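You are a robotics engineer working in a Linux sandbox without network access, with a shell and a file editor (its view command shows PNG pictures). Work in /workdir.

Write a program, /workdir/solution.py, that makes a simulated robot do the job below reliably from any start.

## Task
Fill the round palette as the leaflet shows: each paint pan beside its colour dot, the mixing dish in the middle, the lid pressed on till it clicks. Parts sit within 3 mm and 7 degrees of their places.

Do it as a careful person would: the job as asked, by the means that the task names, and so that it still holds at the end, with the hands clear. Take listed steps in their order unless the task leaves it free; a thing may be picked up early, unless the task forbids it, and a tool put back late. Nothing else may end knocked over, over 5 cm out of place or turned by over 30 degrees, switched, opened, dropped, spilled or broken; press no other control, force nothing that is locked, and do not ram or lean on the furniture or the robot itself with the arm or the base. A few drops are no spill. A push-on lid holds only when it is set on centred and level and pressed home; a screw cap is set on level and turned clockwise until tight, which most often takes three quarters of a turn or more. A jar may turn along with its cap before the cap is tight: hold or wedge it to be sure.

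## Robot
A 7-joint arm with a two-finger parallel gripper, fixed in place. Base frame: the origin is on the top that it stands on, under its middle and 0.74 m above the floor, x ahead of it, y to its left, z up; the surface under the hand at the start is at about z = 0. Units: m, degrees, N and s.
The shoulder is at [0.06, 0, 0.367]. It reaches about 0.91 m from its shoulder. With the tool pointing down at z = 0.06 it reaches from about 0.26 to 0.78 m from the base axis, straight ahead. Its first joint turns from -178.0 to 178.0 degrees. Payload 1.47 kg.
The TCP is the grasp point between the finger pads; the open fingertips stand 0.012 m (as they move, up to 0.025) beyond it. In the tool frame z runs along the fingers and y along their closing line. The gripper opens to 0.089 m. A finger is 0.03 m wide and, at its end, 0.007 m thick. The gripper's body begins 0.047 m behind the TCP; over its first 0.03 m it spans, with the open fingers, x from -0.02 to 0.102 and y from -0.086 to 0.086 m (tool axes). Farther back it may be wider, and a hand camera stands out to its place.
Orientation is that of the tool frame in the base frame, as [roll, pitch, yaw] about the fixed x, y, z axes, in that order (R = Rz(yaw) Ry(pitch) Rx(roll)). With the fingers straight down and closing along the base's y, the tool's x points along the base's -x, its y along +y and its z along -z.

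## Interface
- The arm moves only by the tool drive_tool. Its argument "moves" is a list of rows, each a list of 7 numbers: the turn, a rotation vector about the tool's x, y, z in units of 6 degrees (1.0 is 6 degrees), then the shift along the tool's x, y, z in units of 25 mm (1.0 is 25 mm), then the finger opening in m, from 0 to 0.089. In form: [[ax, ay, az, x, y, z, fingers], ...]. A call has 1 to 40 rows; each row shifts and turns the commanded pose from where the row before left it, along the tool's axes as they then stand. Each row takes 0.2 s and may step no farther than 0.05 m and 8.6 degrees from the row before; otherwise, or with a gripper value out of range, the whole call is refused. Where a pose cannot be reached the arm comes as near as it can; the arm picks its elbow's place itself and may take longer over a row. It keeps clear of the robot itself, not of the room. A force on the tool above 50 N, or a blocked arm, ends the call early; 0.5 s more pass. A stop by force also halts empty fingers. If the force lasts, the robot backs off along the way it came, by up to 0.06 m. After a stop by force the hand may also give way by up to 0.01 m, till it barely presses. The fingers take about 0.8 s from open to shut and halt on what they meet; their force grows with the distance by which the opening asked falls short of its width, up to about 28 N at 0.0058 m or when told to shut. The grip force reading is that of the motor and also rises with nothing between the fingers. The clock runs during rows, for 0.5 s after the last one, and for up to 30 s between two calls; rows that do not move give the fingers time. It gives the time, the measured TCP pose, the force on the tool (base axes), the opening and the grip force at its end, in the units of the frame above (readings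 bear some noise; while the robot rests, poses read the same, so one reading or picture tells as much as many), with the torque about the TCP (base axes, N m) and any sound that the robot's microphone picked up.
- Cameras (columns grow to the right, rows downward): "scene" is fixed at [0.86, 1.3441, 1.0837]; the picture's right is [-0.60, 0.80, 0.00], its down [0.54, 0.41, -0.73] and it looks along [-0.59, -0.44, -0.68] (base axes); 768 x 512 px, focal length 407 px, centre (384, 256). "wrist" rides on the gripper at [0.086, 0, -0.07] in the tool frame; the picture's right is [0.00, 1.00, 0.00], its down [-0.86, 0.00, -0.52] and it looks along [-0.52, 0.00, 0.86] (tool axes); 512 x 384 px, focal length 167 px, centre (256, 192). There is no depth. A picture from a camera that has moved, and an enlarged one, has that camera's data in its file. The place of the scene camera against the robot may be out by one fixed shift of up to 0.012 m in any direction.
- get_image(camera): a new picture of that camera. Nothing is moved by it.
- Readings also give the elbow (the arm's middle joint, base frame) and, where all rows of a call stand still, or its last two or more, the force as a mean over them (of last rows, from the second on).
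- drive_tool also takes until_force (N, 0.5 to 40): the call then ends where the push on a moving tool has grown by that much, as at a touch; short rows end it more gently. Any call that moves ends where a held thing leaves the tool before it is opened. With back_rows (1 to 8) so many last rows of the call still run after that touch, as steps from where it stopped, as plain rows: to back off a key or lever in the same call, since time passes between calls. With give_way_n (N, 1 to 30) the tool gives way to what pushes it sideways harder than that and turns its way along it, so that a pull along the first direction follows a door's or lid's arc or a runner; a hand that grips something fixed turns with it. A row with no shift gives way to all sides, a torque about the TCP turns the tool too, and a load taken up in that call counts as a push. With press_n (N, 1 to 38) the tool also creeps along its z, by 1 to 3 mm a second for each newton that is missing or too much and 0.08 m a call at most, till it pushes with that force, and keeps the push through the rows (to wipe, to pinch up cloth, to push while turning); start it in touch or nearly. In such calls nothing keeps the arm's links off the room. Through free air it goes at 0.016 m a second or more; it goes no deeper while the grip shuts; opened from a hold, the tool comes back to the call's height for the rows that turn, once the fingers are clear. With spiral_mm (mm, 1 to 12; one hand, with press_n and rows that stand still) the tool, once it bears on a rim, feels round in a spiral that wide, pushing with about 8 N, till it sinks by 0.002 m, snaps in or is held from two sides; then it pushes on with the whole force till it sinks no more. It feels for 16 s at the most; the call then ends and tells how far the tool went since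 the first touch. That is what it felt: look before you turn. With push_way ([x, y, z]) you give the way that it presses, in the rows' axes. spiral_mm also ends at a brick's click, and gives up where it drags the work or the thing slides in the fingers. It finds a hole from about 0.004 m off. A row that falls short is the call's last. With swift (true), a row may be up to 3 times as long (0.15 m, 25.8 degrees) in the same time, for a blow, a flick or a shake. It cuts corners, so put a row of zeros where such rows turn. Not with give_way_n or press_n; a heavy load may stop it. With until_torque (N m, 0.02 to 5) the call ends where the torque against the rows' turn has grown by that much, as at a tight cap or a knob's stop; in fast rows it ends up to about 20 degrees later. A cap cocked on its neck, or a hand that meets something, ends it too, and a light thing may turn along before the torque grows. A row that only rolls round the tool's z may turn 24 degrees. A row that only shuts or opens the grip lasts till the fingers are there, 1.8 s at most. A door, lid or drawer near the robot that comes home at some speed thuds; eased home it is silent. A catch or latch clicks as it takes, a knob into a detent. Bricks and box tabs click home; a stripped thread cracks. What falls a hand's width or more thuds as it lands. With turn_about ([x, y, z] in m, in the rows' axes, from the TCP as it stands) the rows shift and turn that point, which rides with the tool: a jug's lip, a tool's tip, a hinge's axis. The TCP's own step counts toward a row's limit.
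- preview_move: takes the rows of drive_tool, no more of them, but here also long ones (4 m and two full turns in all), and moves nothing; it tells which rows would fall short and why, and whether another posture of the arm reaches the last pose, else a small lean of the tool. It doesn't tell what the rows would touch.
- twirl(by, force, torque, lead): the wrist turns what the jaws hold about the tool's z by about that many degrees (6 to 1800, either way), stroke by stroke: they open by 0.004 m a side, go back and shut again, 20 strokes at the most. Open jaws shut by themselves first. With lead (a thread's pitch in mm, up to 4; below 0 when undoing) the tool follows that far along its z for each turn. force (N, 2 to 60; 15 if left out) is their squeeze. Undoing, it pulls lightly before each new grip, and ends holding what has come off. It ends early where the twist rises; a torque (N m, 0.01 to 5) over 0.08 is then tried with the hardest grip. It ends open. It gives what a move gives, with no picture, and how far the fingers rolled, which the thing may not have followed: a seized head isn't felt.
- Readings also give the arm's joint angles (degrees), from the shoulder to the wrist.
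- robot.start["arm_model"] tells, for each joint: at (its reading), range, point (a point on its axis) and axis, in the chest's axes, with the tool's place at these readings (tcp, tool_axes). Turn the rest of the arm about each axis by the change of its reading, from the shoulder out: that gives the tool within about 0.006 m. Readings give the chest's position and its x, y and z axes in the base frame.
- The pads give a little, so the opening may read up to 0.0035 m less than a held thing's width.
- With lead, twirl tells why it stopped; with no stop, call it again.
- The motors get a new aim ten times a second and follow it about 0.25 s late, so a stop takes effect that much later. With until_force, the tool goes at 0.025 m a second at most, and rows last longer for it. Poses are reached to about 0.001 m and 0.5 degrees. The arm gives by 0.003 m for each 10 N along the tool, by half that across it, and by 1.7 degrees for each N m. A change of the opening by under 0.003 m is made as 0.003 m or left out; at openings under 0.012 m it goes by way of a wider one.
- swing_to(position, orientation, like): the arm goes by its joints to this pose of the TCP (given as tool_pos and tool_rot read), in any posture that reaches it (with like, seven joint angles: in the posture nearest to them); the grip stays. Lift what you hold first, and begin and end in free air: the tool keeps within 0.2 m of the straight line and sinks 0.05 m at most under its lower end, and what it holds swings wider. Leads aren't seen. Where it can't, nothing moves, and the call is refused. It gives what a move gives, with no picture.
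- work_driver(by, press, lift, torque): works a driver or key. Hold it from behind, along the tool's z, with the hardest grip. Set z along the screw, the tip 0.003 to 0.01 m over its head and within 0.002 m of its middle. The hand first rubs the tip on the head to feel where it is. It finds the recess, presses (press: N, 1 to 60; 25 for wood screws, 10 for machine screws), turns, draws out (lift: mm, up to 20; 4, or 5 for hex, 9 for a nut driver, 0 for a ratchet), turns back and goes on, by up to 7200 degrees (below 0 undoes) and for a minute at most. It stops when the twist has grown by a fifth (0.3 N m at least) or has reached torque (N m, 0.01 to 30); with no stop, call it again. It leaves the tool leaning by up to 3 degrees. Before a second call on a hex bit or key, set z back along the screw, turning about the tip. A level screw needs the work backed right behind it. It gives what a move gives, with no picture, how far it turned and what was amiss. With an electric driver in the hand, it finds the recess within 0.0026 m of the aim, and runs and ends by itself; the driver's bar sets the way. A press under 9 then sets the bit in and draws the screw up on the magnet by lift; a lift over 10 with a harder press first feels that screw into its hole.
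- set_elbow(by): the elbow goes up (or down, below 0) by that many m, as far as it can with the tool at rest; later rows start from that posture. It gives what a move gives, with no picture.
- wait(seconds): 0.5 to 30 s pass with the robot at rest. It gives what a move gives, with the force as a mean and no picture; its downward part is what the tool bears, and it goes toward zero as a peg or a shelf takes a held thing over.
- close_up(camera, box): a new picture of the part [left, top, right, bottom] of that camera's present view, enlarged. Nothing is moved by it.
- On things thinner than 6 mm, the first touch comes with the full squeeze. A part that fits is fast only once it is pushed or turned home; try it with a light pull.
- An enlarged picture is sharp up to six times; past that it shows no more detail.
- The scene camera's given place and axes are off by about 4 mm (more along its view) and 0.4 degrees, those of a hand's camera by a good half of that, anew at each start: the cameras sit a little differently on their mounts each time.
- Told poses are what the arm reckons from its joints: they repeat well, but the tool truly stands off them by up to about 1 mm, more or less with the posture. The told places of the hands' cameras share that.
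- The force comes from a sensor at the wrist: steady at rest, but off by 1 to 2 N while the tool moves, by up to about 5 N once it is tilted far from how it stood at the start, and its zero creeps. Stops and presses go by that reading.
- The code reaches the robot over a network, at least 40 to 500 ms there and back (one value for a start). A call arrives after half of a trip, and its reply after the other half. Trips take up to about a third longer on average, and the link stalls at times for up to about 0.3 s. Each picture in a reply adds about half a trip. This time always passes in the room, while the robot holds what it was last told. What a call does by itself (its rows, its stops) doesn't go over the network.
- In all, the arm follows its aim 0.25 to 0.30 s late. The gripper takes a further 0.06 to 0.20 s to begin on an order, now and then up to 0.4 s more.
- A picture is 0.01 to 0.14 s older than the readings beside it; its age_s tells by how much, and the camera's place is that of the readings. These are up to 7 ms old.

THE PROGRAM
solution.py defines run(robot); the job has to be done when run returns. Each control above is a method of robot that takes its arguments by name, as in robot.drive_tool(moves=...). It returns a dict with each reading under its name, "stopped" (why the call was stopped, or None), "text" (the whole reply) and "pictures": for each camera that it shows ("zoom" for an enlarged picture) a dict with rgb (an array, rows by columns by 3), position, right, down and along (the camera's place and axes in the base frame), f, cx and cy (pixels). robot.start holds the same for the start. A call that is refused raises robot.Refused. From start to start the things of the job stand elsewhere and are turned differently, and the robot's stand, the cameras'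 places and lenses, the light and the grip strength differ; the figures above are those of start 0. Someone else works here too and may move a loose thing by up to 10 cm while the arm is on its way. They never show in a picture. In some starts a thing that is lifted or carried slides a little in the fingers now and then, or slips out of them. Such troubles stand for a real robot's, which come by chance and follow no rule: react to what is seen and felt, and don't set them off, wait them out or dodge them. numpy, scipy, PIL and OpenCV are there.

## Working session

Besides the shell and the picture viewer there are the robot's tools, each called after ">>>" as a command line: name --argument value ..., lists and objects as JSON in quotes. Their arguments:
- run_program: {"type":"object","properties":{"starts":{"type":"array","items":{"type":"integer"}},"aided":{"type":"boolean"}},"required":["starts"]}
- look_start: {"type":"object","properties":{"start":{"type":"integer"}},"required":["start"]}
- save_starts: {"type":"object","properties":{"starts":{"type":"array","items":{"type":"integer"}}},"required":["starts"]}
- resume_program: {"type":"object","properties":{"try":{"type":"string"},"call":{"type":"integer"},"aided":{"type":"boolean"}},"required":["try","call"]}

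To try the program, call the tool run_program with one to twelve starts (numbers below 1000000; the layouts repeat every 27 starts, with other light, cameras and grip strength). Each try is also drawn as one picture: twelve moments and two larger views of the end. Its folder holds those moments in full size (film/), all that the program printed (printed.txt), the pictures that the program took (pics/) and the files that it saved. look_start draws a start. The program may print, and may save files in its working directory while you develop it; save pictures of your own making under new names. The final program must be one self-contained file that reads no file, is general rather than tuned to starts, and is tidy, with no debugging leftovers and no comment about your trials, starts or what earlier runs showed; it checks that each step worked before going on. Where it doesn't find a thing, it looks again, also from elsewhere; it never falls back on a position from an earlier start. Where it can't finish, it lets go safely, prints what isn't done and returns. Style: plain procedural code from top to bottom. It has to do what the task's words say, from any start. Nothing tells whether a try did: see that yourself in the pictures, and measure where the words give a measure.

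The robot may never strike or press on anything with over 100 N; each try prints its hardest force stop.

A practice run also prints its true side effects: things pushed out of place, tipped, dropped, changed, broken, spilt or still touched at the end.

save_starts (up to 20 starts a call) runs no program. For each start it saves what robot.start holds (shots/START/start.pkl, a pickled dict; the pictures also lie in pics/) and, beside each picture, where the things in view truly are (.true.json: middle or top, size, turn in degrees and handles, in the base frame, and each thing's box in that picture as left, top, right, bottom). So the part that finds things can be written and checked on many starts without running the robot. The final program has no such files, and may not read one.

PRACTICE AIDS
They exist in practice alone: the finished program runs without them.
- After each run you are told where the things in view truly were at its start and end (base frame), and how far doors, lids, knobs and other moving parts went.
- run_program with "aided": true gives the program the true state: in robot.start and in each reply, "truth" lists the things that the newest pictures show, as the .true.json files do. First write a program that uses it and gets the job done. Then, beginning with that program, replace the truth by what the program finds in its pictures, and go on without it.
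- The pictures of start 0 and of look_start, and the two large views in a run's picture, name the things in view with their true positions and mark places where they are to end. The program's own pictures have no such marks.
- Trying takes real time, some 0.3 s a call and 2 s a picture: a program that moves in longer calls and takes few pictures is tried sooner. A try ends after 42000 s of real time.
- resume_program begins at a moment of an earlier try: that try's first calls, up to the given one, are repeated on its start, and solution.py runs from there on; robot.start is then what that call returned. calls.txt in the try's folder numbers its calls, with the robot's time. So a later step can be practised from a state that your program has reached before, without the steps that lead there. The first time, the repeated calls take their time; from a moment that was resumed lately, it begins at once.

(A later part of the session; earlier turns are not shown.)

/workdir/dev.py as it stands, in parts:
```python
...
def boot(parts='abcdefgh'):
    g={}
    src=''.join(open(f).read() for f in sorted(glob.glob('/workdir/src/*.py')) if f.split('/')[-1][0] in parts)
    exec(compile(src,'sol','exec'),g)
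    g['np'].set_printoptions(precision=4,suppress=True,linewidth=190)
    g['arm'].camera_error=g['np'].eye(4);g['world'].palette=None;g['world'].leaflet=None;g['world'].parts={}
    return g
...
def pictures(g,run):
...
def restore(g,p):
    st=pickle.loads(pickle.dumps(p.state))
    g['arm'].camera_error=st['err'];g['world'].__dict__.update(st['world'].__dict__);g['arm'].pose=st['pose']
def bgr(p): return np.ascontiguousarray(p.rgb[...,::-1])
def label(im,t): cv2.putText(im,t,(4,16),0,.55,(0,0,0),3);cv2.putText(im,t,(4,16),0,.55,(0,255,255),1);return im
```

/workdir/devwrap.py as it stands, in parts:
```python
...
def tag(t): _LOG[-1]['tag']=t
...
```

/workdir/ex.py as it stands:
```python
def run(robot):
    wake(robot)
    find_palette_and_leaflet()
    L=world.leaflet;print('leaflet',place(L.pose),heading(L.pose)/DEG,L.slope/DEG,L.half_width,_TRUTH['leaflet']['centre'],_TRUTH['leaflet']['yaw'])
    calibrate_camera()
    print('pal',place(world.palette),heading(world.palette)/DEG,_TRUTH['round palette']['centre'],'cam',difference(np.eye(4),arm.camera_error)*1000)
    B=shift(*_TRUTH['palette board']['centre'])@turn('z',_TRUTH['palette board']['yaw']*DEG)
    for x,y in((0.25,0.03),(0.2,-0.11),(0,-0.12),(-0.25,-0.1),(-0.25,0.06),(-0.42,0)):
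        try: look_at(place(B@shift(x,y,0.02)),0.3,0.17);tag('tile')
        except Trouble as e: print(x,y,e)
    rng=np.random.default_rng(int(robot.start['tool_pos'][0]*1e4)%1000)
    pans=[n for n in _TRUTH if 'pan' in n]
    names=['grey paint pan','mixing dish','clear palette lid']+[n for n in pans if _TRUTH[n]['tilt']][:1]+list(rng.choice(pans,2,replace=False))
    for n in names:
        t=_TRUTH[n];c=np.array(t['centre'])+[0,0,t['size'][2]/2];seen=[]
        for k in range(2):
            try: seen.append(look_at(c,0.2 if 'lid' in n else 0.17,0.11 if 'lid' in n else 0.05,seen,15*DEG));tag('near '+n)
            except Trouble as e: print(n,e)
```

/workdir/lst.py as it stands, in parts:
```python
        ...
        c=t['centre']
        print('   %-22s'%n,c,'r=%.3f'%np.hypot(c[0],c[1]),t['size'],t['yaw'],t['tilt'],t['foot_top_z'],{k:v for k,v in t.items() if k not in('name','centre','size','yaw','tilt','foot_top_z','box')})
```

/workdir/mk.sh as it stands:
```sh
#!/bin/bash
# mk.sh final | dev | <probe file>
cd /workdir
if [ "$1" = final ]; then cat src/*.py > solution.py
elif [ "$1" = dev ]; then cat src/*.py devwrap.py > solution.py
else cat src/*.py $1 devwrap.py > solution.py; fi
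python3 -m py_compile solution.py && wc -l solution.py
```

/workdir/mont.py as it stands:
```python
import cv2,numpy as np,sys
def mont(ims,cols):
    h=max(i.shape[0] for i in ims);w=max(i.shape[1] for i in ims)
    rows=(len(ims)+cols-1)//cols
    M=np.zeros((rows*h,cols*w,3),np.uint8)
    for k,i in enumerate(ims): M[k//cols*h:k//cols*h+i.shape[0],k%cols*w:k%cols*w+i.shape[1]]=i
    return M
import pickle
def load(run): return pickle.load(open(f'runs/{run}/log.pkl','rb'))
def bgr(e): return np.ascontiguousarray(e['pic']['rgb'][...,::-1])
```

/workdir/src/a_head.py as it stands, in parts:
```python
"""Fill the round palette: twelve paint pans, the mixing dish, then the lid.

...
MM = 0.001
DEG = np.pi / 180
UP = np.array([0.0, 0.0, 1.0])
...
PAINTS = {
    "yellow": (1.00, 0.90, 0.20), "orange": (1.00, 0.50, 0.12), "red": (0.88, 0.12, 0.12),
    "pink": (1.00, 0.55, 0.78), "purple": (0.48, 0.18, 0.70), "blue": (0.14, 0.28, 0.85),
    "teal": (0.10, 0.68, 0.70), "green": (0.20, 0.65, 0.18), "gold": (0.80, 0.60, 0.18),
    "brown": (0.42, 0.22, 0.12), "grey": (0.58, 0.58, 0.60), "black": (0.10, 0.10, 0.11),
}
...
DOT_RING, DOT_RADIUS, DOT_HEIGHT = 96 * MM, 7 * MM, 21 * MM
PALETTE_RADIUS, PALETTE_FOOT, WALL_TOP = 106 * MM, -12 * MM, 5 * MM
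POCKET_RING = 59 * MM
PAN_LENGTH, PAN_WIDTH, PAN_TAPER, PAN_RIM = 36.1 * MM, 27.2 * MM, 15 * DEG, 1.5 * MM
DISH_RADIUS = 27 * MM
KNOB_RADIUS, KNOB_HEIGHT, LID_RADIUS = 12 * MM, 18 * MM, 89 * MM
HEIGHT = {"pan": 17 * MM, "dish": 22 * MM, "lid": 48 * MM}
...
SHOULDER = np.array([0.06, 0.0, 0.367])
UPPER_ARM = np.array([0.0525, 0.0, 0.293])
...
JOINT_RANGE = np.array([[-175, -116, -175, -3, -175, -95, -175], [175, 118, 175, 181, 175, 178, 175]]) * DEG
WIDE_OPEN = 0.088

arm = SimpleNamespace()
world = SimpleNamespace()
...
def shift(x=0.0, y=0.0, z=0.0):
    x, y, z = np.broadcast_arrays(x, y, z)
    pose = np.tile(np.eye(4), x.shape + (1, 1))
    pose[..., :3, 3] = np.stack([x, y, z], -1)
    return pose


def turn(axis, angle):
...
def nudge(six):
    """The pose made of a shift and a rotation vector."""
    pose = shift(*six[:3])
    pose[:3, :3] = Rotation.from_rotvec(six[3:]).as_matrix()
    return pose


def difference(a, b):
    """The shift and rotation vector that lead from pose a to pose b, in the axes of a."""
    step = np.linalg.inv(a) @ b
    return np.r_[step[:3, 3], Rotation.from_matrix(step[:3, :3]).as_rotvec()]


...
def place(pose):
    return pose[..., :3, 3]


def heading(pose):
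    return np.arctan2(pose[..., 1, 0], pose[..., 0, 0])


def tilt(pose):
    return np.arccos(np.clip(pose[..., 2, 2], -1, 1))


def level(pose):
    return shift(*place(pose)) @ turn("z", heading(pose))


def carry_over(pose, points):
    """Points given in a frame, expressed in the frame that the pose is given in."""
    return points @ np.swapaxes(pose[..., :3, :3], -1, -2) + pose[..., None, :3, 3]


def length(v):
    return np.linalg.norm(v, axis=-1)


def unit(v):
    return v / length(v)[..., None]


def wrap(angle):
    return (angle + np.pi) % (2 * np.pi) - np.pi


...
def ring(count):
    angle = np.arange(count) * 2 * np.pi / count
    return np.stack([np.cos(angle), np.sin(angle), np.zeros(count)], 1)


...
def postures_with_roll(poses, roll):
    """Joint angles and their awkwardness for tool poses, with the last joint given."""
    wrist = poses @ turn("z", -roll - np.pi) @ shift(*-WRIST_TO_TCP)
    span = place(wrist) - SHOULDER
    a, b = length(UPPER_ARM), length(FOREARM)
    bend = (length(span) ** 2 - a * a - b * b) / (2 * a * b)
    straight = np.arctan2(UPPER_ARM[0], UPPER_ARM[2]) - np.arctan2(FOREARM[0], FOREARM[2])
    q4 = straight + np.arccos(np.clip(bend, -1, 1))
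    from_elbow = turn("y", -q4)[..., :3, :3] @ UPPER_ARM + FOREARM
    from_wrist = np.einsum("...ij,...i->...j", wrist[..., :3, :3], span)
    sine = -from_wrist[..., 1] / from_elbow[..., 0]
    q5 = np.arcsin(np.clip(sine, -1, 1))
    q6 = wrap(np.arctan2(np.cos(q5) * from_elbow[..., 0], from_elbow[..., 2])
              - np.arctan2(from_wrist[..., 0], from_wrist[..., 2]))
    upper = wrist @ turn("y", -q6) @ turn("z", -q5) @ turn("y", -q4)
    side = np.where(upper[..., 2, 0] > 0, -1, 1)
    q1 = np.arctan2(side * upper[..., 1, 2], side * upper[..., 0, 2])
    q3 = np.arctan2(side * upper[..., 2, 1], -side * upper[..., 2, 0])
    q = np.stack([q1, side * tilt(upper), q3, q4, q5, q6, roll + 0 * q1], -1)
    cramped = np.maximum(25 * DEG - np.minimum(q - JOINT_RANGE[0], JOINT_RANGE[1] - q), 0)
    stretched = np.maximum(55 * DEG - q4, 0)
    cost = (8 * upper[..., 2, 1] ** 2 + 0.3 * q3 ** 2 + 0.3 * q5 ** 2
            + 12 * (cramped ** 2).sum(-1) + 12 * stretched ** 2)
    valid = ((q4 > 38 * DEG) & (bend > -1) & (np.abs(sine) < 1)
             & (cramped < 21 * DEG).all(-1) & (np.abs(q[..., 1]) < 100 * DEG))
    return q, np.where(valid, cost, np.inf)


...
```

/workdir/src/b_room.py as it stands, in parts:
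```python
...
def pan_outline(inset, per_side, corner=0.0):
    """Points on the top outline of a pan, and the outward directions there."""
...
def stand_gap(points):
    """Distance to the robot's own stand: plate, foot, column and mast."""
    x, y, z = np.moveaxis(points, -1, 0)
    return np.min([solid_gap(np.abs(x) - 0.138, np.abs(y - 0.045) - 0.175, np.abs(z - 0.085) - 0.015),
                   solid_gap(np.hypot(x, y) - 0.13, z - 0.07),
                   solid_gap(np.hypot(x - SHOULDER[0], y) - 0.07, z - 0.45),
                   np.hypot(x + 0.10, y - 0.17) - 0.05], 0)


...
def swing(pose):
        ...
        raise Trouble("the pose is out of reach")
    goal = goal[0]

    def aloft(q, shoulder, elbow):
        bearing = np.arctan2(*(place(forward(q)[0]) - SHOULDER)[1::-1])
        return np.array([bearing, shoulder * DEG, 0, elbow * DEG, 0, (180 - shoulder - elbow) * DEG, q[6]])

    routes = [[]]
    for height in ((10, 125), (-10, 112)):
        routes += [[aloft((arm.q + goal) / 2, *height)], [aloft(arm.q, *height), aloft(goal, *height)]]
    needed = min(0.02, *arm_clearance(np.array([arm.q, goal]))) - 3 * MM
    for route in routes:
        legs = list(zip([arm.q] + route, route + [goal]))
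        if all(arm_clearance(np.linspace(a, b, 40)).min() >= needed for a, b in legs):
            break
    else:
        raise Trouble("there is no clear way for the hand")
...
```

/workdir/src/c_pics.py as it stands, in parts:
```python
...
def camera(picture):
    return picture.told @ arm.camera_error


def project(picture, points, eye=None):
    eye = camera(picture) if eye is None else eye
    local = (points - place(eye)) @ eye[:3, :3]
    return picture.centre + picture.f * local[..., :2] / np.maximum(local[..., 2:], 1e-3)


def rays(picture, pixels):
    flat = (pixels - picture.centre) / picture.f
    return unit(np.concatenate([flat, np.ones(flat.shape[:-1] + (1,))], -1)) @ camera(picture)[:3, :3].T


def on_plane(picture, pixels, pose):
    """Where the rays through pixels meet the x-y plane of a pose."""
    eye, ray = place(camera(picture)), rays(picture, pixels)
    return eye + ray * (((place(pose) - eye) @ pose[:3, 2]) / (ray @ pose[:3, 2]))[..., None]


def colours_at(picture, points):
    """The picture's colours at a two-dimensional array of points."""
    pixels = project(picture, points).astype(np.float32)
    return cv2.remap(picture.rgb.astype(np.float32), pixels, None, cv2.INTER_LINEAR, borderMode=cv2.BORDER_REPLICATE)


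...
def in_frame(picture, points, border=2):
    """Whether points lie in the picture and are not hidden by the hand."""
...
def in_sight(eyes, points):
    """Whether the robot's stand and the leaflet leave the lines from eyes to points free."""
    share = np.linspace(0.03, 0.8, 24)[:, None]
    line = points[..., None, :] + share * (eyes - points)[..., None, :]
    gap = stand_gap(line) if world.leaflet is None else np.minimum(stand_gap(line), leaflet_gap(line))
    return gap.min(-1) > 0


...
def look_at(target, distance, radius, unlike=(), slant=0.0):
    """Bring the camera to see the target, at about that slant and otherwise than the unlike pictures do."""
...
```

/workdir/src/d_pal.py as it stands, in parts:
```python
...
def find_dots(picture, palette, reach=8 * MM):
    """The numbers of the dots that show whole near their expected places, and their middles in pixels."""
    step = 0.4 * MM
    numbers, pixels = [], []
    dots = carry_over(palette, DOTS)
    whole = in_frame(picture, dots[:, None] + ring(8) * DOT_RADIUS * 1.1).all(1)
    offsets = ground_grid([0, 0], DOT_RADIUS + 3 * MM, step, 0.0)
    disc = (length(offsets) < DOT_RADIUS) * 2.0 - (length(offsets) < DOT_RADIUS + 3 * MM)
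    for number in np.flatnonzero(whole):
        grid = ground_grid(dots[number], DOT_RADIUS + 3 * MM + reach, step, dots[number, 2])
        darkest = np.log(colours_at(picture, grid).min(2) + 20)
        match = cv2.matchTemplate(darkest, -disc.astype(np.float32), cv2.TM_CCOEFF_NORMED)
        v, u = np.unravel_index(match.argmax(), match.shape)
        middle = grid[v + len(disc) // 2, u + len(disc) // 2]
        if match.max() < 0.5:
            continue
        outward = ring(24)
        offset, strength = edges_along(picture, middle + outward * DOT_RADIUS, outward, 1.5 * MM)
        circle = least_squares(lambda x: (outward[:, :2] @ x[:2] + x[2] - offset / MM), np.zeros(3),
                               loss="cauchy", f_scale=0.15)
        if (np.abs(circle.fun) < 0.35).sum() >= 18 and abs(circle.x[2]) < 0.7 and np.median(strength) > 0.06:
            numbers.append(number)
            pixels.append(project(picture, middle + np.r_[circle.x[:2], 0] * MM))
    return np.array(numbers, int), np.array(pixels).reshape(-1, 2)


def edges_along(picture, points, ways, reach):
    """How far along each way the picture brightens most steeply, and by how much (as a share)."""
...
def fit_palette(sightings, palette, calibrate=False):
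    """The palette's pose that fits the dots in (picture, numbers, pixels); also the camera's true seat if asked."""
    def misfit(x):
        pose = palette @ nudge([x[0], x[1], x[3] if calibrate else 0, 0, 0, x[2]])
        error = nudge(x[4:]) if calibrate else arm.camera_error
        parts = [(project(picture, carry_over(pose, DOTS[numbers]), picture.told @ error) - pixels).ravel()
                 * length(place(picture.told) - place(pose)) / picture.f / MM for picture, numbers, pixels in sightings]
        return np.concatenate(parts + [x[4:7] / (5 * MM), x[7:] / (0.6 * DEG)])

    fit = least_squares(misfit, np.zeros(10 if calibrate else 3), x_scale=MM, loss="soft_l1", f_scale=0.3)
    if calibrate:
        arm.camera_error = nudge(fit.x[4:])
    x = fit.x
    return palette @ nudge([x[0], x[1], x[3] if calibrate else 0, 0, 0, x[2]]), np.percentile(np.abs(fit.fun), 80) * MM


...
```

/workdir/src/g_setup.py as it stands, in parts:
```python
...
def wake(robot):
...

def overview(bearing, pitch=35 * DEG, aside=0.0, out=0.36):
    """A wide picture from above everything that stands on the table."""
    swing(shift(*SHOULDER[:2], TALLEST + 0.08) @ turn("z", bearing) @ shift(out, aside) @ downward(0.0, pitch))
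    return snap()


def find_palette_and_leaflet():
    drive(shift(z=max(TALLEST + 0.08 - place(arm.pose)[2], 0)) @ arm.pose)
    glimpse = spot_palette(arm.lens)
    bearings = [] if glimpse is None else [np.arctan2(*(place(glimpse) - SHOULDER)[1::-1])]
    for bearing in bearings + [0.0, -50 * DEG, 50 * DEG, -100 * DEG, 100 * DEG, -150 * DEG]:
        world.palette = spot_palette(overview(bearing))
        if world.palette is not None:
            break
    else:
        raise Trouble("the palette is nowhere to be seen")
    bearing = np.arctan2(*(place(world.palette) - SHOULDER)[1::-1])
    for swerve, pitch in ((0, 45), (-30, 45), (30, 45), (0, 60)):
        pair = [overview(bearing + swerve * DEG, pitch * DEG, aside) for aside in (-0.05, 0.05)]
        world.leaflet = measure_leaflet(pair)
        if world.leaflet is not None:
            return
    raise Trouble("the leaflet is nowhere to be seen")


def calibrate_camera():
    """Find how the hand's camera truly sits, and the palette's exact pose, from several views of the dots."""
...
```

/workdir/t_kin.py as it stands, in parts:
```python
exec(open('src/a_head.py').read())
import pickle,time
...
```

```bash
cd /workdir && python3 - <<'EOF'
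s=open('src/a_head.py').read()
s=s.replace('''    cost = (8 * upper[..., 2, 1] ** 2 + 0.3 * q3 ** 2 + 0.3 * q5 ** 2
            + 12 * (cramped ** 2).sum(-1) + 12 * stretched ** 2)
    valid = ((q4 > 38 * DEG) & (bend > -1) & (np.abs(sine) < 1)
''','''    from_mast = length((SHOULDER + upper[..., :3, :3] @ UPPER_ARM)[..., :2] - MAST)
    cost = (8 * upper[..., 2, 1] ** 2 + 0.3 * q3 ** 2 + 0.3 * q5 ** 2
            + 12 * (cramped ** 2).sum(-1) + 12 * stretched ** 2)
    valid = ((q4 > 38 * DEG) & (bend > -1) & (np.abs(sine) < 1) & (from_mast > 0.17)
''')
s=s.replace("WIDE_OPEN = 0.088","MAST = np.array([-0.10, 0.17])\nWIDE_OPEN = 0.088")
open('src/a_head.py','w').write(s)
s=open('src/b_room.py').read()
s=s.replace("np.hypot(x + 0.10, y - 0.17)","np.hypot(x - MAST[0], y - MAST[1])")
s=s.replace("for height in ((10, 125), (-10, 112)):","for height in ((5, 125), (0, 108)):")
open('src/b_room.py','w').write(s)
s=open('src/g_setup.py').read()
s=s.replace("aside=0.0, out=0.36","aside=0.0").replace("shift(out, aside)","shift(0.33 + 0.25 * np.sin(pitch), aside)").replace("pitch=35 * DEG","pitch=20 * DEG")
s=s.replace("((0, 45), (-30, 45), (30, 45), (0, 60))","((0, 30), (-30, 35), (30, 35), (0, 50))")
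open('src/g_setup.py','w').write(s)
s=open('src/d_pal.py').read()
s=s.replace("[x[4:7] / (5 * MM), x[7:] / (0.6 * DEG)]","[x[3:4] / (2 * MM), x[4:7] / (5 * MM), x[7:] / (0.6 * DEG)]")
s=s.replace('''    def misfit(x):
        pose = palette @''','''    if calibrate:
        palette = shift(z=DOT_HEIGHT - place(palette)[2]) @ palette

    def misfit(x):
        pose = palette @''')
s=s.replace('''        circle = least_squares(lambda x: (outward[:, :2] @ x[:2] + x[2] - offset / MM), np.zeros(3),
                               loss="cauchy", f_scale=0.15)
        if (np.abs(circle.fun) < 0.35).sum() >= 18 and''','''        edge = middle + outward * DOT_RADIUS
        sight = place(picture.told) - edge
        free = length((edge + sight * WALL_TOP / sight[:, 2:] - place(palette))[:, :2]) > RING_RADIUS + MM
        if free.sum() < 16:
            continue
        offset, strength = edges_along(picture, edge[free], outward[free], 1.5 * MM)
        circle = least_squares(lambda x: outward[free, :2] @ x[:2] + x[2] - offset / MM, np.zeros(3),
                               loss="cauchy", f_scale=0.15)
        if (np.abs(circle.fun) < 0.35).mean() > 0.75 and''').replace('''        offset, strength = edges_along(picture, middle + outward * DOT_RADIUS, outward, 1.5 * MM)
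''','')
open('src/d_pal.py','w').write(s)
s=open('src/a_head.py').read()
s=s.replace("PALETTE_RADIUS, PALETTE_FOOT, WALL_TOP = 106 * MM, -12 * MM, 5 * MM","PALETTE_RADIUS, RING_RADIUS, PALETTE_FOOT, WALL_TOP = 106 * MM, 85 * MM, -12 * MM, 5 * MM")
open('src/a_head.py','w').write(s)
EOF
cat > src/e_parts.py <<'EOF'


# ---------------------------------------------------------------- pans, dish and lid in pictures

BOARD_TOP = DOT_HEIGHT + PALETTE_FOOT
PAINT_DEPTH = 0.7 * MM


def outline_seen(kind, pose, eye):
    """The edges of a part that show from the eye, in its frame, and the ways in which they brighten."""
    local_eye = carry_over(np.linalg.inv(pose), eye[None])[0]

    def edge(points, outward, near_depth, far_depth):
        facing = ((local_eye - points) * outward).sum(1) > 0
        return points - np.outer(np.where(facing, near_depth, far_depth), UP)

    if kind == "pan":
        points, outward = pan_outline(PAN_RIM, 12, 2 * MM)
        return edge(points, outward, 0, PAINT_DEPTH), outward
    if kind == "dish":
        return ring(48) * DISH_RADIUS, -ring(48)
    knob = edge(ring(32) * KNOB_RADIUS, ring(32), KNOB_HEIGHT, 0)
    skirt = edge(ring(48) * LID_RADIUS, ring(48), HEIGHT["lid"], KNOB_HEIGHT)
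    return np.vstack([knob, skirt]), np.vstack([ring(32), ring(48)])


def edge_misfit(pose, view):
    """How far the edges found in a picture lie from the part's own, in its plane."""
    to_part = np.linalg.inv(pose)
    eye, ray = carry_over(to_part, view.eye[None])[0], view.rays @ to_part[:3, :3].T
    hit = eye + ray * ((view.points[:, 2] - eye[2]) / ray[:, 2])[:, None]
    return ((hit - view.points) * view.ways).sum(1)


def fit_views(kind, views, guess, expected=None, trust=None):
    """The pose that fits edges from one or more pictures, drawn weakly towards the expected pose."""
    if expected is None:
        expected = shift(*place(guess)[:2], BOARD_TOP + HEIGHT[kind]) @ turn("z", heading(guess))
        trust = [1, 1, 15 * MM, 30 * DEG, 30 * DEG, 100 if kind == "pan" else DEG]

    def misfit(x):
        pose = guess @ nudge(x)
        return np.concatenate([edge_misfit(pose, view) / view.noise for view in views]
                              + [difference(expected, pose) / trust])

    fit = least_squares(misfit, np.zeros(6), x_scale=[MM, MM, MM, DEG, DEG, DEG], loss="cauchy", max_nfev=25)
    return guess @ nudge(fit.x), fit.cost


def track(kind, picture, guess, reach=3 * MM, expected=None, trust=None):
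    """Fit a part's edges in one picture from a guess. The view's support is the share of them that agree."""
    eye, pose = place(camera(picture)), guess
    noise = 0.1 * MM + 0.25 * length(eye - place(guess)) / picture.f
    for span in (reach, max(reach / 2, 1.2 * MM), 1.0 * MM):
        points, ways = outline_seen(kind, pose, eye)
        spots, directions = carry_over(pose, points), ways @ pose[:3, :3].T
        shown = in_frame(picture, spots)
        if shown.mean() < 0.5:
            return None
        offset, strength = edges_along(picture, spots, directions, span)
        sharp = shown & (strength > 0.03)
        if sharp.sum() < 12:
            return None
        pixels = project(picture, spots + directions * offset[:, None])[sharp]
        view = SimpleNamespace(picture=picture, eye=eye, rays=rays(picture, pixels), points=points[sharp],
                               ways=ways[sharp], noise=max(noise, span / 6))
        pose = fit_views(kind, [view], pose, expected, trust)[0]
    view.pose, view.kind = pose, kind
    view.support = (np.abs(edge_misfit(pose, view)) < 2 * noise).sum() / max(shown.sum(), 0.8 * len(shown))
    view.colour = colour_of(kind, picture, pose)
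    return view


def colour_of(kind, picture, pose):
    """A pan's paint against its white rim; the dish or the lid's knob against what surrounds it."""
    def sample(points):
        return colours_at(picture, carry_over(pose, points)[None])[0]

    if kind == "pan":
        inside = np.median(sample(np.vstack([pan_outline(inset * MM, 8)[0] for inset in (4, 6)])), 0)
        rim = np.array([sample(pan_outline(inset * PAN_RIM, 8, 3 * MM)[0]) for inset in (0.3, 0.5, 0.7)]).max(0)
        return inside / (np.percentile(rim, 70, axis=0) + 1)
    radius = DISH_RADIUS if kind == "dish" else KNOB_RADIUS
    inside = np.median(sample(np.vstack([ring(16) * radius * share for share in (0.3, 0.6, 0.85)])), 0)
    return inside / (np.median(sample(ring(24) * (radius + 8 * MM)), 0) + 1)


def rounded_profile(polygon):
    """A polygon's middle, the matrix that undoes its stretch, and its radii all round once that is undone."""
    m = cv2.moments((polygon / MM).astype(np.float32))
    middle = np.array([m["m10"], m["m01"]]) / m["m00"] * MM
    values, vectors = np.linalg.eigh(np.array([[m["mu20"], m["mu11"]], [m["mu11"], m["mu02"]]]) / m["m00"] * MM * MM)
    undo = vectors / (2 * np.sqrt(np.maximum(values, 1e-12))) @ vectors.T
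    flat = (polygon - middle) @ undo
    radii = np.interp(np.arange(72) * 5 * DEG, np.arctan2(flat[:, 1], flat[:, 0]), length(flat), period=2 * np.pi)
    return middle, undo, radii


def spot_parts(picture, kinds=("pan", "dish", "lid")):
    """Views of everything in a picture that has the outline of a part."""
    image = cv2.GaussianBlur(picture.rgb.astype(np.float32), (0, 0), 0.8)
    darkest, redness = image.min(2), (image[..., 0] + 10) / (image[..., 1] + 10)
    masks = [darkest > limit for limit in np.geomspace(20, 245, 30)] + [redness > limit for limit in (1.3, 1.45, 1.6)]
    shapes = {"pan": pan_outline(PAN_RIM, 30, 0.7 * MM)[0], "dish": ring(72) * DISH_RADIUS, "lid": ring(72) * KNOB_RADIUS}
    models = {kind: rounded_profile(shapes[kind][:, :2]) for kind in kinds}
    guesses = []
    for mask in masks:
        for contour in cv2.findContours(mask.astype(np.uint8), cv2.RETR_LIST, cv2.CHAIN_APPROX_NONE)[0]:
            if not 30 < len(contour) < 1500 or cv2.contourArea(contour) < 0.6 * cv2.contourArea(cv2.convexHull(contour)):
                continue
            hull = cv2.convexHull(contour)[:, 0].astype(float)
            hull = np.linspace(hull, np.roll(hull, -1, 0), 8, endpoint=False).transpose(1, 0, 2).reshape(-1, 2)
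            if cv2.contourArea(contour) < 80 or rays(picture, hull)[:, 2].max() > -0.3:
                continue
            for kind in kinds:
                guess = pose_from_outline(kind, models[kind], picture, hull)
                if guess is not None:
                    guesses.append((guess[1], kind, guess[0]))
    views, tried = [], []
    for _, kind, guess in sorted(guesses, key=lambda entry: entry[0]):
        if (sum(other == kind and length(place(guess) - spot) < 12 * MM for other, spot in tried) >= 2
                or any(view.kind == kind and length(place(guess) - place(view.pose)) < 15 * MM for view in views)):
            continue
        tried.append((kind, place(guess)))
        view = track(kind, picture, guess)
        if believable(view):
            views.append(view)
    return views


def pose_from_outline(kind, model, picture, pixels):
    """A rough pose from a blob's outline and how badly its shape fits, or None."""
    top = BOARD_TOP + HEIGHT[kind] - (KNOB_HEIGHT / 2 if kind == "lid" else 0)
    middle, undo, radii = rounded_profile(on_plane(picture, pixels, shift(z=top))[:, :2])
    misfit = (radii[(np.arange(72)[:, None] + np.arange(72)) % 72] - model[2]).std(1)
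    stretch = np.linalg.inv(undo) @ turn("z", misfit.argmin() * 5 * DEG)[:2, :2] @ model[1]
    left, scales, right = np.linalg.svd(stretch)
    if misfit.min() > 0.045 or not (0.82 < scales[0] < (1.9 if kind == "lid" else 1.35) and 0.5 < scales[1] < 1.25):
        return None
    spin = left @ right
    pose = shift(*(middle - stretch @ model[0]), BOARD_TOP + HEIGHT[kind]) @ turn("z", np.arctan2(spin[1, 0], spin[0, 0]))
    if kind != "lid":
        points, ways = outline_seen(kind, pose, place(camera(picture)))
        seen = np.c_[(points[:, :2] - model[0]) @ stretch.T + middle, np.full(len(points), top)]
        view = SimpleNamespace(eye=place(camera(picture)), rays=unit(seen - place(camera(picture))),
                               points=points, ways=ways, noise=2 * MM)
        pose = (view, pose)
    return pose, misfit.min()


def believable(view):
    if view is None or tilt(view.pose) > 50 * DEG or not -8 * MM < place(view.pose)[2] - HEIGHT[view.kind] < 0.05:
        return False
    if view.kind == "pan":
        return view.support > 0.8 and view.colour.min() < 0.85
    if view.kind == "dish":
        return view.support > 0.7 and view.colour.min() > 1.05
    return view.support > 0.55 and view.colour[0] > 1.3 * view.colour[1]
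EOF
python3 - <<'EOF'
s=open('/workdir/src/e_parts.py').read()
# cheap test first, the tilt fit only for the guesses that get tried
s=s.replace('''                guess = pose_from_outline(kind, models[kind], picture, hull)
                if guess is not None:
                    guesses.append((guess[1], kind, guess[0]))
''','''                guesses += match_outline(kind, models[kind], picture, hull)
''').replace('''    for _, kind, guess in sorted(''','''    for _, kind, guess, outline in sorted(''').replace('''        view = track(kind, picture, guess)
        if believable''','''        view = track(kind, picture, guess if kind == "lid" else fit_views(kind, [outline], guess)[0])
        if believable''')
a=s.index('def pose_from_outline');b=s.index('def believable')
s=s[:a]+'''def match_outline(kind, model, picture, pixels):
    """If a blob could be that kind of part, seen aslant: [(how badly it fits, kind, level pose, outline)]."""
    top = BOARD_TOP + HEIGHT[kind] - (KNOB_HEIGHT / 2 if kind == "lid" else 0)
    middle, undo, radii = rounded_profile(on_plane(picture, pixels, shift(z=top))[:, :2])
    misfit = (radii[(np.arange(72)[:, None] + np.arange(72)) % 72] - model[2]).std(1)
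    stretch = np.linalg.inv(undo) @ turn("z", misfit.argmin() * 5 * DEG)[:2, :2] @ model[1]
    left, scales, right = np.linalg.svd(stretch)
    if misfit.min() > 0.045 or not (0.82 < scales[0] < (1.9 if kind == "lid" else 1.35) and 0.5 < scales[1] < 1.25):
        return []
    spin, eye = left @ right, place(camera(picture))
    pose = shift(*(middle - stretch @ model[0]), BOARD_TOP + HEIGHT[kind]) @ turn("z", np.arctan2(spin[1, 0], spin[0, 0]))
    points, ways = outline_seen(kind, pose, eye)
    seen = np.c_[(points[:, :2] - model[0]) @ stretch.T + middle, np.full(len(points), top)]
    outline = SimpleNamespace(eye=eye, rays=unit(seen - eye), points=points, ways=ways, noise=2 * MM)
    return [(misfit.min() + 0.1 * abs(np.log(scales[0])), kind, pose, outline)]


'''+s[b:]
open('/workdir/src/e_parts.py','w').write(s)
EOF
cat > t_parts.py <<'EOF'
from dev import *
g=boot();globals().update(g)
def tname(n): return n.replace(' paint pan','').replace('mixing ','').replace('clear palette ','')
def draw(im,p,v,col):
    for u in project(p,carry_over(v.pose,outline_seen(v.kind,v.pose,v.eye)[0])): cv2.circle(im,(int(round(u[0])),int(round(u[1]))),1,col,-1)
if __name__=='__main__':
  ims=[];stat={}
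  for run in sys.argv[1:]:
    for p in pictures(g,run):
        if not p.tag: continue
        restore(g,p);t=time.time();V=spot_parts(p);dt=time.time()-t;im=bgr(p);bad=False
        tr={tname(n):t for n,t in p.T.items() if 'pan' in n or 'dish' in n or 'lid' in n};hit=set()
        for v in V:
            c=place(v.pose@shift(z=-HEIGHT[v.kind]/2))
            n=min(tr,key=lambda n:length(c-tr[n]['centre']));e=(c-tr[n]['centre'])*1000
            ok=length(e)<12 and (n==v.kind or (v.kind=='pan' and n in PAINTS))
            draw(im,p,v,(0,255,0) if ok else (0,0,255))
            if ok:
                hit.add(n);stat.setdefault((v.kind,p.tag[:4]),[]).append([*e,tilt(v.pose)/DEG-tr[n]['tilt'],wrap(heading(v.pose)-tr[n]['yaw']*DEG)/DEG*(v.kind=='pan'),v.support])
                stat.setdefault(n,[]).append(v.colour)
            else: print(run,p.i,'FALSE',v.kind,c,round(v.support,2),v.colour,round(tilt(v.pose)/DEG));bad=True
        for n,t in tr.items():
            c=np.array(t['centre'])+[0,0,t['size'][2]/2];R=ring(8)*(0.024 if n in PAINTS else .03)+c
            if n not in hit and in_frame(p,R).all() and in_sight(place(camera(p)),R).all(): print(run,p.i,'MISS',n,t['tilt']);bad=True
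        stat.setdefault('time',[]).append([dt])
        if bad: ims.append(label(im,f'{run} {p.i}'))
  for k,v in sorted(stat.items(),key=str):
    v=np.array(v);print(k,len(v),'mean',v.mean(0).round(2),'sd',v.std(0).round(2),'min',v.min(0).round(2),'max',v.max(0).round(2))
  if ims: cv2.imwrite('m1.png',mont(ims[:12],4))
EOF
python3 t_parts.py 011_start18 011_start23 012_start0 012_start9 012_start12
```

```text
011_start18 23 FALSE pan [0.3661 0.0283 0.0534] 0.96 [0.8512 0.8461 0.8426] 5
011_start18 23 FALSE pan [ 0.4083 -0.0354  0.047 ] 0.83 [0.8808 0.8658 0.8465] 3
011_start18 25 FALSE pan [0.4203 0.0843 0.0574] 1.0 [0.7583 0.749  0.7355] 9
011_start18 25 FALSE pan [0.3828 0.0464 0.0575] 1.0 [0.7335 0.7116 0.7089] 9
011_start18 25 FALSE pan [0.3854 0.0176 0.0519] 1.0 [0.7428 0.7243 0.7077] 11
011_start18 25 FALSE pan [ 0.3979 -0.0025  0.0571] 1.0 [0.755  0.7375 0.7162] 7
011_start18 27 FALSE pan [0.4436 0.1027 0.0554] 1.0 [0.723  0.7195 0.7092] 5
011_start23 28 FALSE pan [0.4198 0.1484 0.0054] 1.0 [0.9921 0.9855 0.1465] 1
011_start23 28 FALSE pan [0.3486 0.0143 0.0578] 1.0 [0.7804 0.8028 0.7897] 10
011_start23 28 FALSE pan [ 0.3269 -0.074   0.0547] 1.0 [0.7964 0.8218 0.8096] 6
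011_start23 28 FALSE pan [ 0.3117 -0.0252  0.0535] 1.0 [0.782  0.811  0.8015] 9
011_start23 28 FALSE pan [ 0.3141 -0.0538  0.0493] 1.0 [0.8036 0.8322 0.8209] 11
011_start23 28 FALSE pan [0.378  0.0116 0.0504] 1.0 [0.7763 0.8037 0.7897] 10
012_start0 29 FALSE pan [ 0.3121 -0.0238  0.0575] 1.0 [0.6969 0.7114 0.707 ] 8
012_start0 29 FALSE pan [ 0.3144 -0.0517  0.0539] 1.0 [0.6865 0.6981 0.6876] 10
012_start0 29 FALSE pan [ 0.3121 -0.0238  0.0574] 1.0 [0.6969 0.7114 0.707 ] 8
012_start0 29 FALSE pan [0.3779 0.0118 0.0541] 1.0 [0.7091 0.7143 0.7052] 13
012_start0 29 FALSE pan [ 0.3144 -0.0517  0.0539] 1.0 [0.6865 0.6981 0.6876] 10
012_start9 24 FALSE pan [0.3831 0.0535 0.0528] 1.0 [0.7493 0.7397 0.7282] 5
012_start9 24 FALSE pan [ 0.4319 -0.0343  0.0552] 0.94 [0.747  0.7365 0.7191] 4
012_start9 24 FALSE pan [ 0.4063 -0.0347  0.0534] 1.0 [0.747  0.7423 0.722 ] 4
012_start9 26 FALSE pan [0.3852 0.0178 0.0525] 1.0 [0.6751 0.6741 0.6604] 12
012_start9 26 FALSE pan [0.4486 0.0819 0.0545] 1.0 [0.6834 0.6871 0.6806] 14
012_start9 28 FALSE pan [0.4444 0.1043 0.057 ] 1.0 [0.6606 0.6591 0.6444] 4
012_start9 32 FALSE pan [0.6253 0.2041 0.0058] 1.0 [0.8471 0.1353 0.1242] 1
012_start9 32 FALSE pan [0.5675 0.2831 0.0069] 1.0 [0.1175 0.6738 0.7035] 1
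012_start9 32 MISS red 0
012_start9 32 MISS teal 0
012_start12 27 FALSE pan [0.259  0.1848 0.0537] 1.0 [0.663  0.6684 0.6663] 13
012_start12 27 FALSE pan [0.2595 0.2754 0.0526] 1.0 [0.6664 0.6747 0.6714] 13
012_start12 27 FALSE pan [0.259  0.1848 0.0537] 1.0 [0.663  0.6684 0.6663] 13
012_start12 27 FALSE pan [0.2595 0.2754 0.0526] 1.0 [0.6664 0.6747 0.6714] 13
012_start12 29 FALSE pan [0.3112 0.3064 0.0557] 1.0 [0.5894 0.5947 0.5847] 5
black 5 mean [0.1  0.1  0.11] sd [0.01 0.01 0.01] min [0.08 0.09 0.1 ] max [0.12 0.12 0.12]
blue 8 mean [0.11 0.24 0.76] sd [0.01 0.02 0.02] min [0.1  0.21 0.73] max [0.13 0.26 0.79]
brown 13 mean [0.4  0.18 0.12] sd [0.04 0.02 0.01] min [0.32 0.15 0.1 ] max [0.47 0.22 0.15]
dish 19 mean [2.38 2.01 2.19] sd [0.55 0.21 0.24] min [1.62 1.57 1.68] max [3.07 2.4  2.7 ]
gold 13 mean [0.72 0.56 0.14] sd [0.04 0.03 0.02] min [0.63 0.49 0.12] max [0.79 0.61 0.17]
green 16 mean [0.2  0.62 0.15] sd [0.03 0.05 0.02] min [0.16 0.53 0.13] max [0.26 0.72 0.2 ]
grey 16 mean [0.57 0.59 0.64] sd [0.03 0.03 0.03] min [0.52 0.55 0.59] max [0.62 0.67 0.72]
lid 17 mean [0.94 0.67 0.52] sd [0.09 0.06 0.06] min [0.75 0.54 0.4 ] max [1.04 0.75 0.61]
orange 10 mean [0.96 0.43 0.1 ] sd [0.03 0.04 0.02] min [0.92 0.38 0.07] max [0.99 0.52 0.13]
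pink 12 mean [0.98 0.38 0.73] sd [0.05 0.04 0.05] min [0.92 0.3  0.68] max [1.07 0.45 0.83]
purple 10 mean [0.39 0.16 0.65] sd [0.06 0.03 0.08] min [0.31 0.13 0.54] max [0.51 0.22 0.79]
red 16 mean [0.85 0.12 0.11] sd [0.06 0.01 0.01] min [0.75 0.1  0.09] max [0.97 0.15 0.15]
teal 9 mean [0.1  0.65 0.69] sd [0.02 0.04 0.05] min [0.08 0.59 0.64] max [0.14 0.73 0.78]
time 84 mean [0.26] sd [0.24] min [0.08] max [1.22]
yellow 12 mean [0.98 0.9  0.09] sd [0.02 0.03 0.02] min [0.94 0.84 0.06] max [1.   0.97 0.11]
('dish', 'near') 10 mean [-0.37  0.4   3.2  -0.54  0.    0.97] sd [0.92 1.08 1.07 2.65 0.   0.04] min [-1.41 -1.55  0.96 -8.46  0.    0.88] max [0.98 2.69 4.38 0.56 0.   1.  ]
('dish', 'tile') 9 mean [-1.35  0.75  7.19  0.42  0.    1.  ] sd [3.42 2.44 1.45 0.71 0.   0.01] min [-4.98 -3.36  4.68 -0.58  0.    0.96] max [4.23 4.01 9.26 1.58 0.   1.  ]
('lid', 'near') 10 mean [-0.39 -0.07 -2.44  0.62  0.    0.96] sd [0.51 0.64 0.65 0.22 0.   0.04] min [-1.11 -1.16 -3.69  0.17  0.    0.85] max [ 0.41  0.94 -1.88  1.05  0.    1.  ]
('lid', 'tile') 7 mean [ 0.01 -0.31 -2.41  1.21  0.    0.96] sd [0.61 1.05 0.35 1.01 0.   0.04] min [-1.1  -2.32 -2.96  0.17 -0.    0.9 ] max [ 0.83  1.11 -1.88  2.77 -0.    1.  ]
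('pan', 'near') 42 mean [-0.21  0.33  0.88  2.46  0.29  1.  ] sd [1.29 0.88 2.11 2.3  0.34 0.01] min [-5.16 -1.05 -4.93 -3.17 -0.55  0.94] max [1.73 2.07 4.53 8.1  0.92 1.  ]
('pan', 'tile') 98 mean [-0.45 -0.27 -3.92  1.57  0.23  1.  ] sd [1.94 2.01 3.39 2.16 0.41 0.02] min [ -6.75  -4.71 -10.25  -0.66  -0.88   0.83] max [ 5.04  5.51  3.06 18.77  2.01  1.  ]
```

```bash
cd /workdir && cat > t_dim.py <<'EOF'
from t_parts import *
rows={'pan':[],'dish':[],'lid':[]}
for run in sys.argv[1:]:
    for p in pictures(g,run):
        if not p.tag: continue
        restore(g,p)
        for n,t in p.T.items():
            n=tname(n);kind='pan' if n in PAINTS else n
            if kind not in rows or t['tilt']: continue
            top={'pan':.017,'dish':.022,'lid':.048}[kind]+t['foot_top_z'][0]
            E=shift(*t['centre'][:2],top)@turn('z',t['yaw']*DEG)
            if not(in_frame(p,ring(8)*.03+place(E)).all() and in_sight(place(camera(p)),ring(8)*.03+place(E)).all()): continue
            v=track(kind,p,E,expected=E,trust=[1,1,1e-5,1e-4,1e-4,1])
            if v is None: continue
            rows[kind].append((v,length(v.eye-place(E))/p.f/MM,n))
# linear model of the edge offsets
for kind in rows:
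    A=[];b=[];W=[];N=len(rows[kind])
    for i,(v,px,n) in enumerate(rows[kind]):
        r=edge_misfit(v.pose,v)/MM;eye=carry_over(np.linalg.inv(v.pose),v.eye[None])[0]
        for pt,w,rr in zip(v.points,v.ways,r):
            if abs(rr)>1.5: continue
            s=(eye-pt)@w/eye[2];own=np.zeros(3*N);own[3*i:3*i+3]=[w[0],w[1],(w[1]*pt[0]-w[0]*pt[1])*50]
            if kind=='pan': f=[abs(w[1])>.9,abs(w[1])<.9,(abs(w[1])<.9)*pt[1]/.018,px,max(s,0),min(s,0)]
            elif kind=='dish': f=[1,px,max(s,0),min(s,0)]
            else: k=length(pt[:2])<.05;f=[k,k*max(s,0),k*min(s,0),1-k,(1-k)*max(s,0),(1-k)*min(s,0),px]
            A.append(np.r_[f,own]);b.append(rr);W.append(1/(0.1+.25*px))
    A=np.array(A,float);b=np.array(b);W=np.array(W);w=W.copy()
    for it in range(5):
        x=np.linalg.lstsq(A*w[:,None],b*w,rcond=1e-9)[0];e=b-A@x;w=W/np.sqrt(1+(e*W*2)**2)
    print(kind,N,x[:len(f)].round(3),'mad',np.median(np.abs(e)))
by={}
for v,px,n in rows['pan']:
    by.setdefault(n,[]).append((px,np.mean(edge_misfit(v.pose,v))/MM))
for n,v in by.items():
    v=np.array(v);print(n,[(round(a,2),round(b,2)) for a,b in v[np.argsort(v[:,0])][::3].tolist()])
EOF
python3 t_dim.py 011_start18 011_start23 012_start0 012_start9 012_start12
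```

```text
pan 106 [-0.094  0.106 -0.004 -0.403 -2.838 -3.464] mad 0.07302844343210455
dish 8 [ 0.004 -0.004 -0.014  0.031] mad 0.03597229176272429
lid 15 [-0.572 -1.679 -0.909 -1.415 14.337 -0.611  0.602] mad 0.086657737647437
orange [(0.88, -0.09), (1.0, -0.35)]
purple [(0.3, 0.29), (0.97, 0.13), (1.01, -0.19)]
green [(0.27, 0.24), (0.3, 0.12), (0.97, -0.06), (1.03, -0.3)]
yellow [(0.9, 0.05), (0.96, -0.23)]
red [(0.28, 0.23), (0.34, 0.12), (0.9, -0.13), (0.9, -0.22), (0.93, -0.27)]
pink [(0.9, -0.15), (0.93, -0.03), (1.08, 0.08)]
teal [(0.86, -0.05), (0.88, -0.19), (1.04, -0.2)]
gold [(0.28, 0.16), (0.91, 0.09), (0.94, -0.11), (0.98, -0.24)]
brown [(0.91, -0.27), (0.92, -0.15), (0.93, -0.19), (1.01, -0.31)]
blue [(0.28, 0.17), (0.34, 0.19), (0.94, -0.29)]
black [(0.87, -0.08), (0.92, -0.15)]
grey [(0.27, 0.04), (0.3, 0.34), (0.34, 0.25), (0.34, 0.21)]
```

```bash
cd /workdir && python3 - <<'EOF'
s=open('/workdir/src/e_parts.py').read()
s=s.replace('''        return np.concatenate([edge_misfit(pose, view) / view.noise for view in views]
                              + [difference(expected, pose) / trust])

    fit = least_squares(misfit, np.zeros(6), x_scale=[MM, MM, MM, DEG, DEG, DEG], loss="cauchy", max_nfev=25)
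''','''        edges = np.concatenate([edge_misfit(pose, view) / view.noise for view in views])
        return np.r_[np.sign(edges) * np.sqrt(np.log1p(edges ** 2)), difference(expected, pose) / trust]

    fit = least_squares(misfit, np.zeros(6), x_scale=[MM, MM, MM, DEG, DEG, DEG], ftol=1e-4, max_nfev=25)
''')
open('/workdir/src/e_parts.py','w').write(s)
s=open('/workdir/t_dim.py').read()
s=s.replace("px,max(s,0),min(s,0)]","px,abs(s)]").replace("k*max(s,0),k*min(s,0),1-k,(1-k)*max(s,0),(1-k)*min(s,0),px","k*abs(s),1-k,(1-k)*abs(s),px")
open('/workdir/t_dim.py','w').write(s)
EOF
python3 t_dim.py 011_start18 011_start23 012_start0 012_start9 012_start12
```

```text
pan 106 [ 0.268  0.393 -0.004 -0.586  0.312] mad 0.07360673492402846
dish 8 [ 0.007 -0.005 -0.031] mad 0.03522165079676652
lid 15 [-0.089 -0.477 -0.508 -0.61   0.015] mad 0.09432946888136923
orange [(0.88, -0.09), (1.0, -0.35)]
purple [(0.3, 0.29), (0.97, 0.13), (1.01, -0.19)]
green [(0.27, 0.24), (0.3, 0.12), (0.97, -0.06), (1.03, -0.3)]
yellow [(0.9, 0.05), (0.96, -0.23)]
red [(0.28, 0.23), (0.34, 0.12), (0.9, -0.12), (0.9, -0.22), (0.93, -0.27)]
pink [(0.9, -0.15), (0.93, -0.03), (1.08, 0.08)]
teal [(0.86, -0.05), (0.88, -0.19), (1.04, -0.2)]
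gold [(0.28, 0.16), (0.91, 0.09), (0.94, -0.11), (0.98, -0.24)]
brown [(0.91, -0.27), (0.92, -0.15), (0.93, -0.19), (1.01, -0.31)]
blue [(0.28, 0.17), (0.34, 0.19), (0.94, -0.29)]
black [(0.87, -0.08), (0.92, -0.15)]
grey [(0.27, 0.04), (0.3, 0.35), (0.34, 0.25), (0.34, 0.21)]
```

```bash
cd /workdir && cat >> t_dim.py <<'EOF'
for v,px,n in rows['dish']: print(place(v.pose),tilt(v.pose)/DEG,px,np.median(edge_misfit(v.pose,v))/MM,v.support,place(track('dish',v.picture,v.pose).pose))
EOF
python3 t_dim.py 011_start18 012_start12 | tail -8
```

```text
[0.7173 0.2243 0.031 ] 8.922240976172467e-05 1.0023146651014097 -0.01416816718853222 1.0 [0.7136 0.223  0.0328]
[0.7175 0.2233 0.031 ] 3.213865297598577e-05 0.8874488665535252 -0.011692254665824015 1.0 [0.7161 0.2209 0.0331]
[0.7203 0.2242 0.031 ] 3.435311866185752e-05 1.0147634382311548 -0.02688820856202342 1.0 [0.7191 0.2269 0.0354]
[0.718  0.2246 0.031 ] 1.668685248064749e-05 0.33791369254177905 0.003470596835808415 1.0 [0.7175 0.2256 0.0295]
[0.7196 0.2242 0.031 ] 4.541080689688924e-05 0.2761717052467899 0.0015484445196179797 1.0 [0.7185 0.2244 0.03  ]
[0.4438 0.5831 0.031 ] 1.8587967992817196e-05 0.9356163208911707 -0.01351004291735863 1.0 [0.4422 0.5812 0.0365]
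[0.4441 0.5832 0.031 ] 1.216440200436709e-05 0.2724794688705829 -0.009169749984158171 1.0 [0.4434 0.5837 0.0341]
[0.4442 0.5828 0.031 ] 1.7075472925031942e-05 0.27034572957979075 -0.000497959262208531 1.0 [0.445 0.583 0.034]
```

```bash
cd /workdir && python3 - <<'EOF'
s=open('/workdir/src/e_parts.py').read()
s=s.replace('''    return ((hit - view.points) * view.ways).sum(1)
''','''    if view.kind == "pan":
        return ((hit - view.points) * view.ways).sum(1)
    return length(hit[:, :2]) - length(view.points[:, :2])
''').replace("view = SimpleNamespace(picture=picture, eye=eye,","view = SimpleNamespace(kind=kind, picture=picture, eye=eye,").replace("view.pose, view.kind = pose, kind","view.pose = pose").replace("outline = SimpleNamespace(eye=eye,","outline = SimpleNamespace(kind=kind, eye=eye,").replace('30 * DEG, 30 * DEG, 100 if kind == "pan" else DEG]','30 * DEG, 30 * DEG, 10]')
open('/workdir/src/e_parts.py','w').write(s)
s=open('/workdir/t_dim.py').read()
s=s.replace("        for pt,w,rr in zip(v.points,v.ways,r):","        for pt,w,rr in zip(v.points,v.ways*(-1 if kind=='dish' else 1),r):")
open('/workdir/t_dim.py','w').write(s)
EOF
python3 t_dim.py 011_start18 011_start23 012_start0 012_start9 012_start12 | grep -v '^[a-z]* \[(' 
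cat > ex.py <<'EOF'


def run(robot):
    wake(robot)
    find_palette_and_leaflet()
    calibrate_camera()
    print('pal',place(world.palette),heading(world.palette)/DEG,_TRUTH['round palette']['centre'],'cam',difference(np.eye(4),arm.camera_error)*1000)
    B=level(world.palette)@turn('z',-90*DEG)
    for x,y in((0.25,0.03),(0.2,-0.11),(-0.25,-0.1),(-0.25,0.06),(-0.42,0)):
        try: look_at(place(B@shift(x,y,0.0)),0.3,0.17);tag('tile')
        except Trouble as e: print(x,y,e)
    rng=np.random.default_rng(int(robot.start['tool_pos'][0]*1e4)%1000)
    pans=[n for n in _TRUTH if 'pan' in n]
    names=['mixing dish','clear palette lid']+[n for n in pans if _TRUTH[n]['tilt']][:2]+list(rng.choice(pans,3,replace=False))
    for n in names:
        t=_TRUTH[n];c=np.array(t['centre'])+[0,0,t['size'][2]/2];seen=[]
        for k in range(2):
            try: seen.append(look_at(c,0.2 if 'lid' in n else 0.15,0.11 if 'lid' in n else 0.04,seen,25*DEG));tag('near '+n)
            except Trouble as e: print(n,e)
EOF
./mk.sh ex.py
```

```text
pan 106 [ 0.268  0.393 -0.004 -0.586  0.312] mad 0.07360673492402846
dish 8 [0.357 0.109 0.039] mad 0.11064543292435522
lid 15 [-0.088 -0.474 -0.506 -0.609  0.014] mad 0.09644547690242433
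[0.7174 0.2239 0.031 ] 0.0002726988310222904 1.0023146651014097 0.3597337018662917 0.75 [0.7134 0.223  0.033 ]
[0.7176 0.223  0.031 ] 0.00014252906558467933 0.8874488665535252 0.29544933865328743 0.7708333333333334 [0.7161 0.2209 0.0333]
[0.7197 0.2236 0.031 ] 0.00013931691990982646 1.0147634382311548 0.7352593435273301 0.5 [0.7191 0.227  0.0357]
[0.718  0.2246 0.031 ] 0.00023335681406920603 0.33791369254177905 0.17120552141910647 1.0 [0.7175 0.2256 0.0295]
[0.7194 0.2243 0.031 ] 0.00022791599025502804 0.2761717052467899 0.2219315395991621 0.6458333333333334 [0.7185 0.2244 0.03  ]
[0.4434 0.5832 0.031 ] 0.00021853603589950694 0.9356163208911707 0.4753855251966952 0.6041666666666666 [0.442  0.5811 0.0368]
[0.4438 0.5826 0.031 ] 0.00017891600351894958 0.2724794688705829 0.5088677828224246 0.3958333333333333 [0.4434 0.5838 0.0343]
[0.4438 0.5832 0.031 ] 0.00017187801577043423 0.27034572957979075 0.48703962270277634 0.3958333333333333 [0.4451 0.5831 0.0344]
912 solution.py
```

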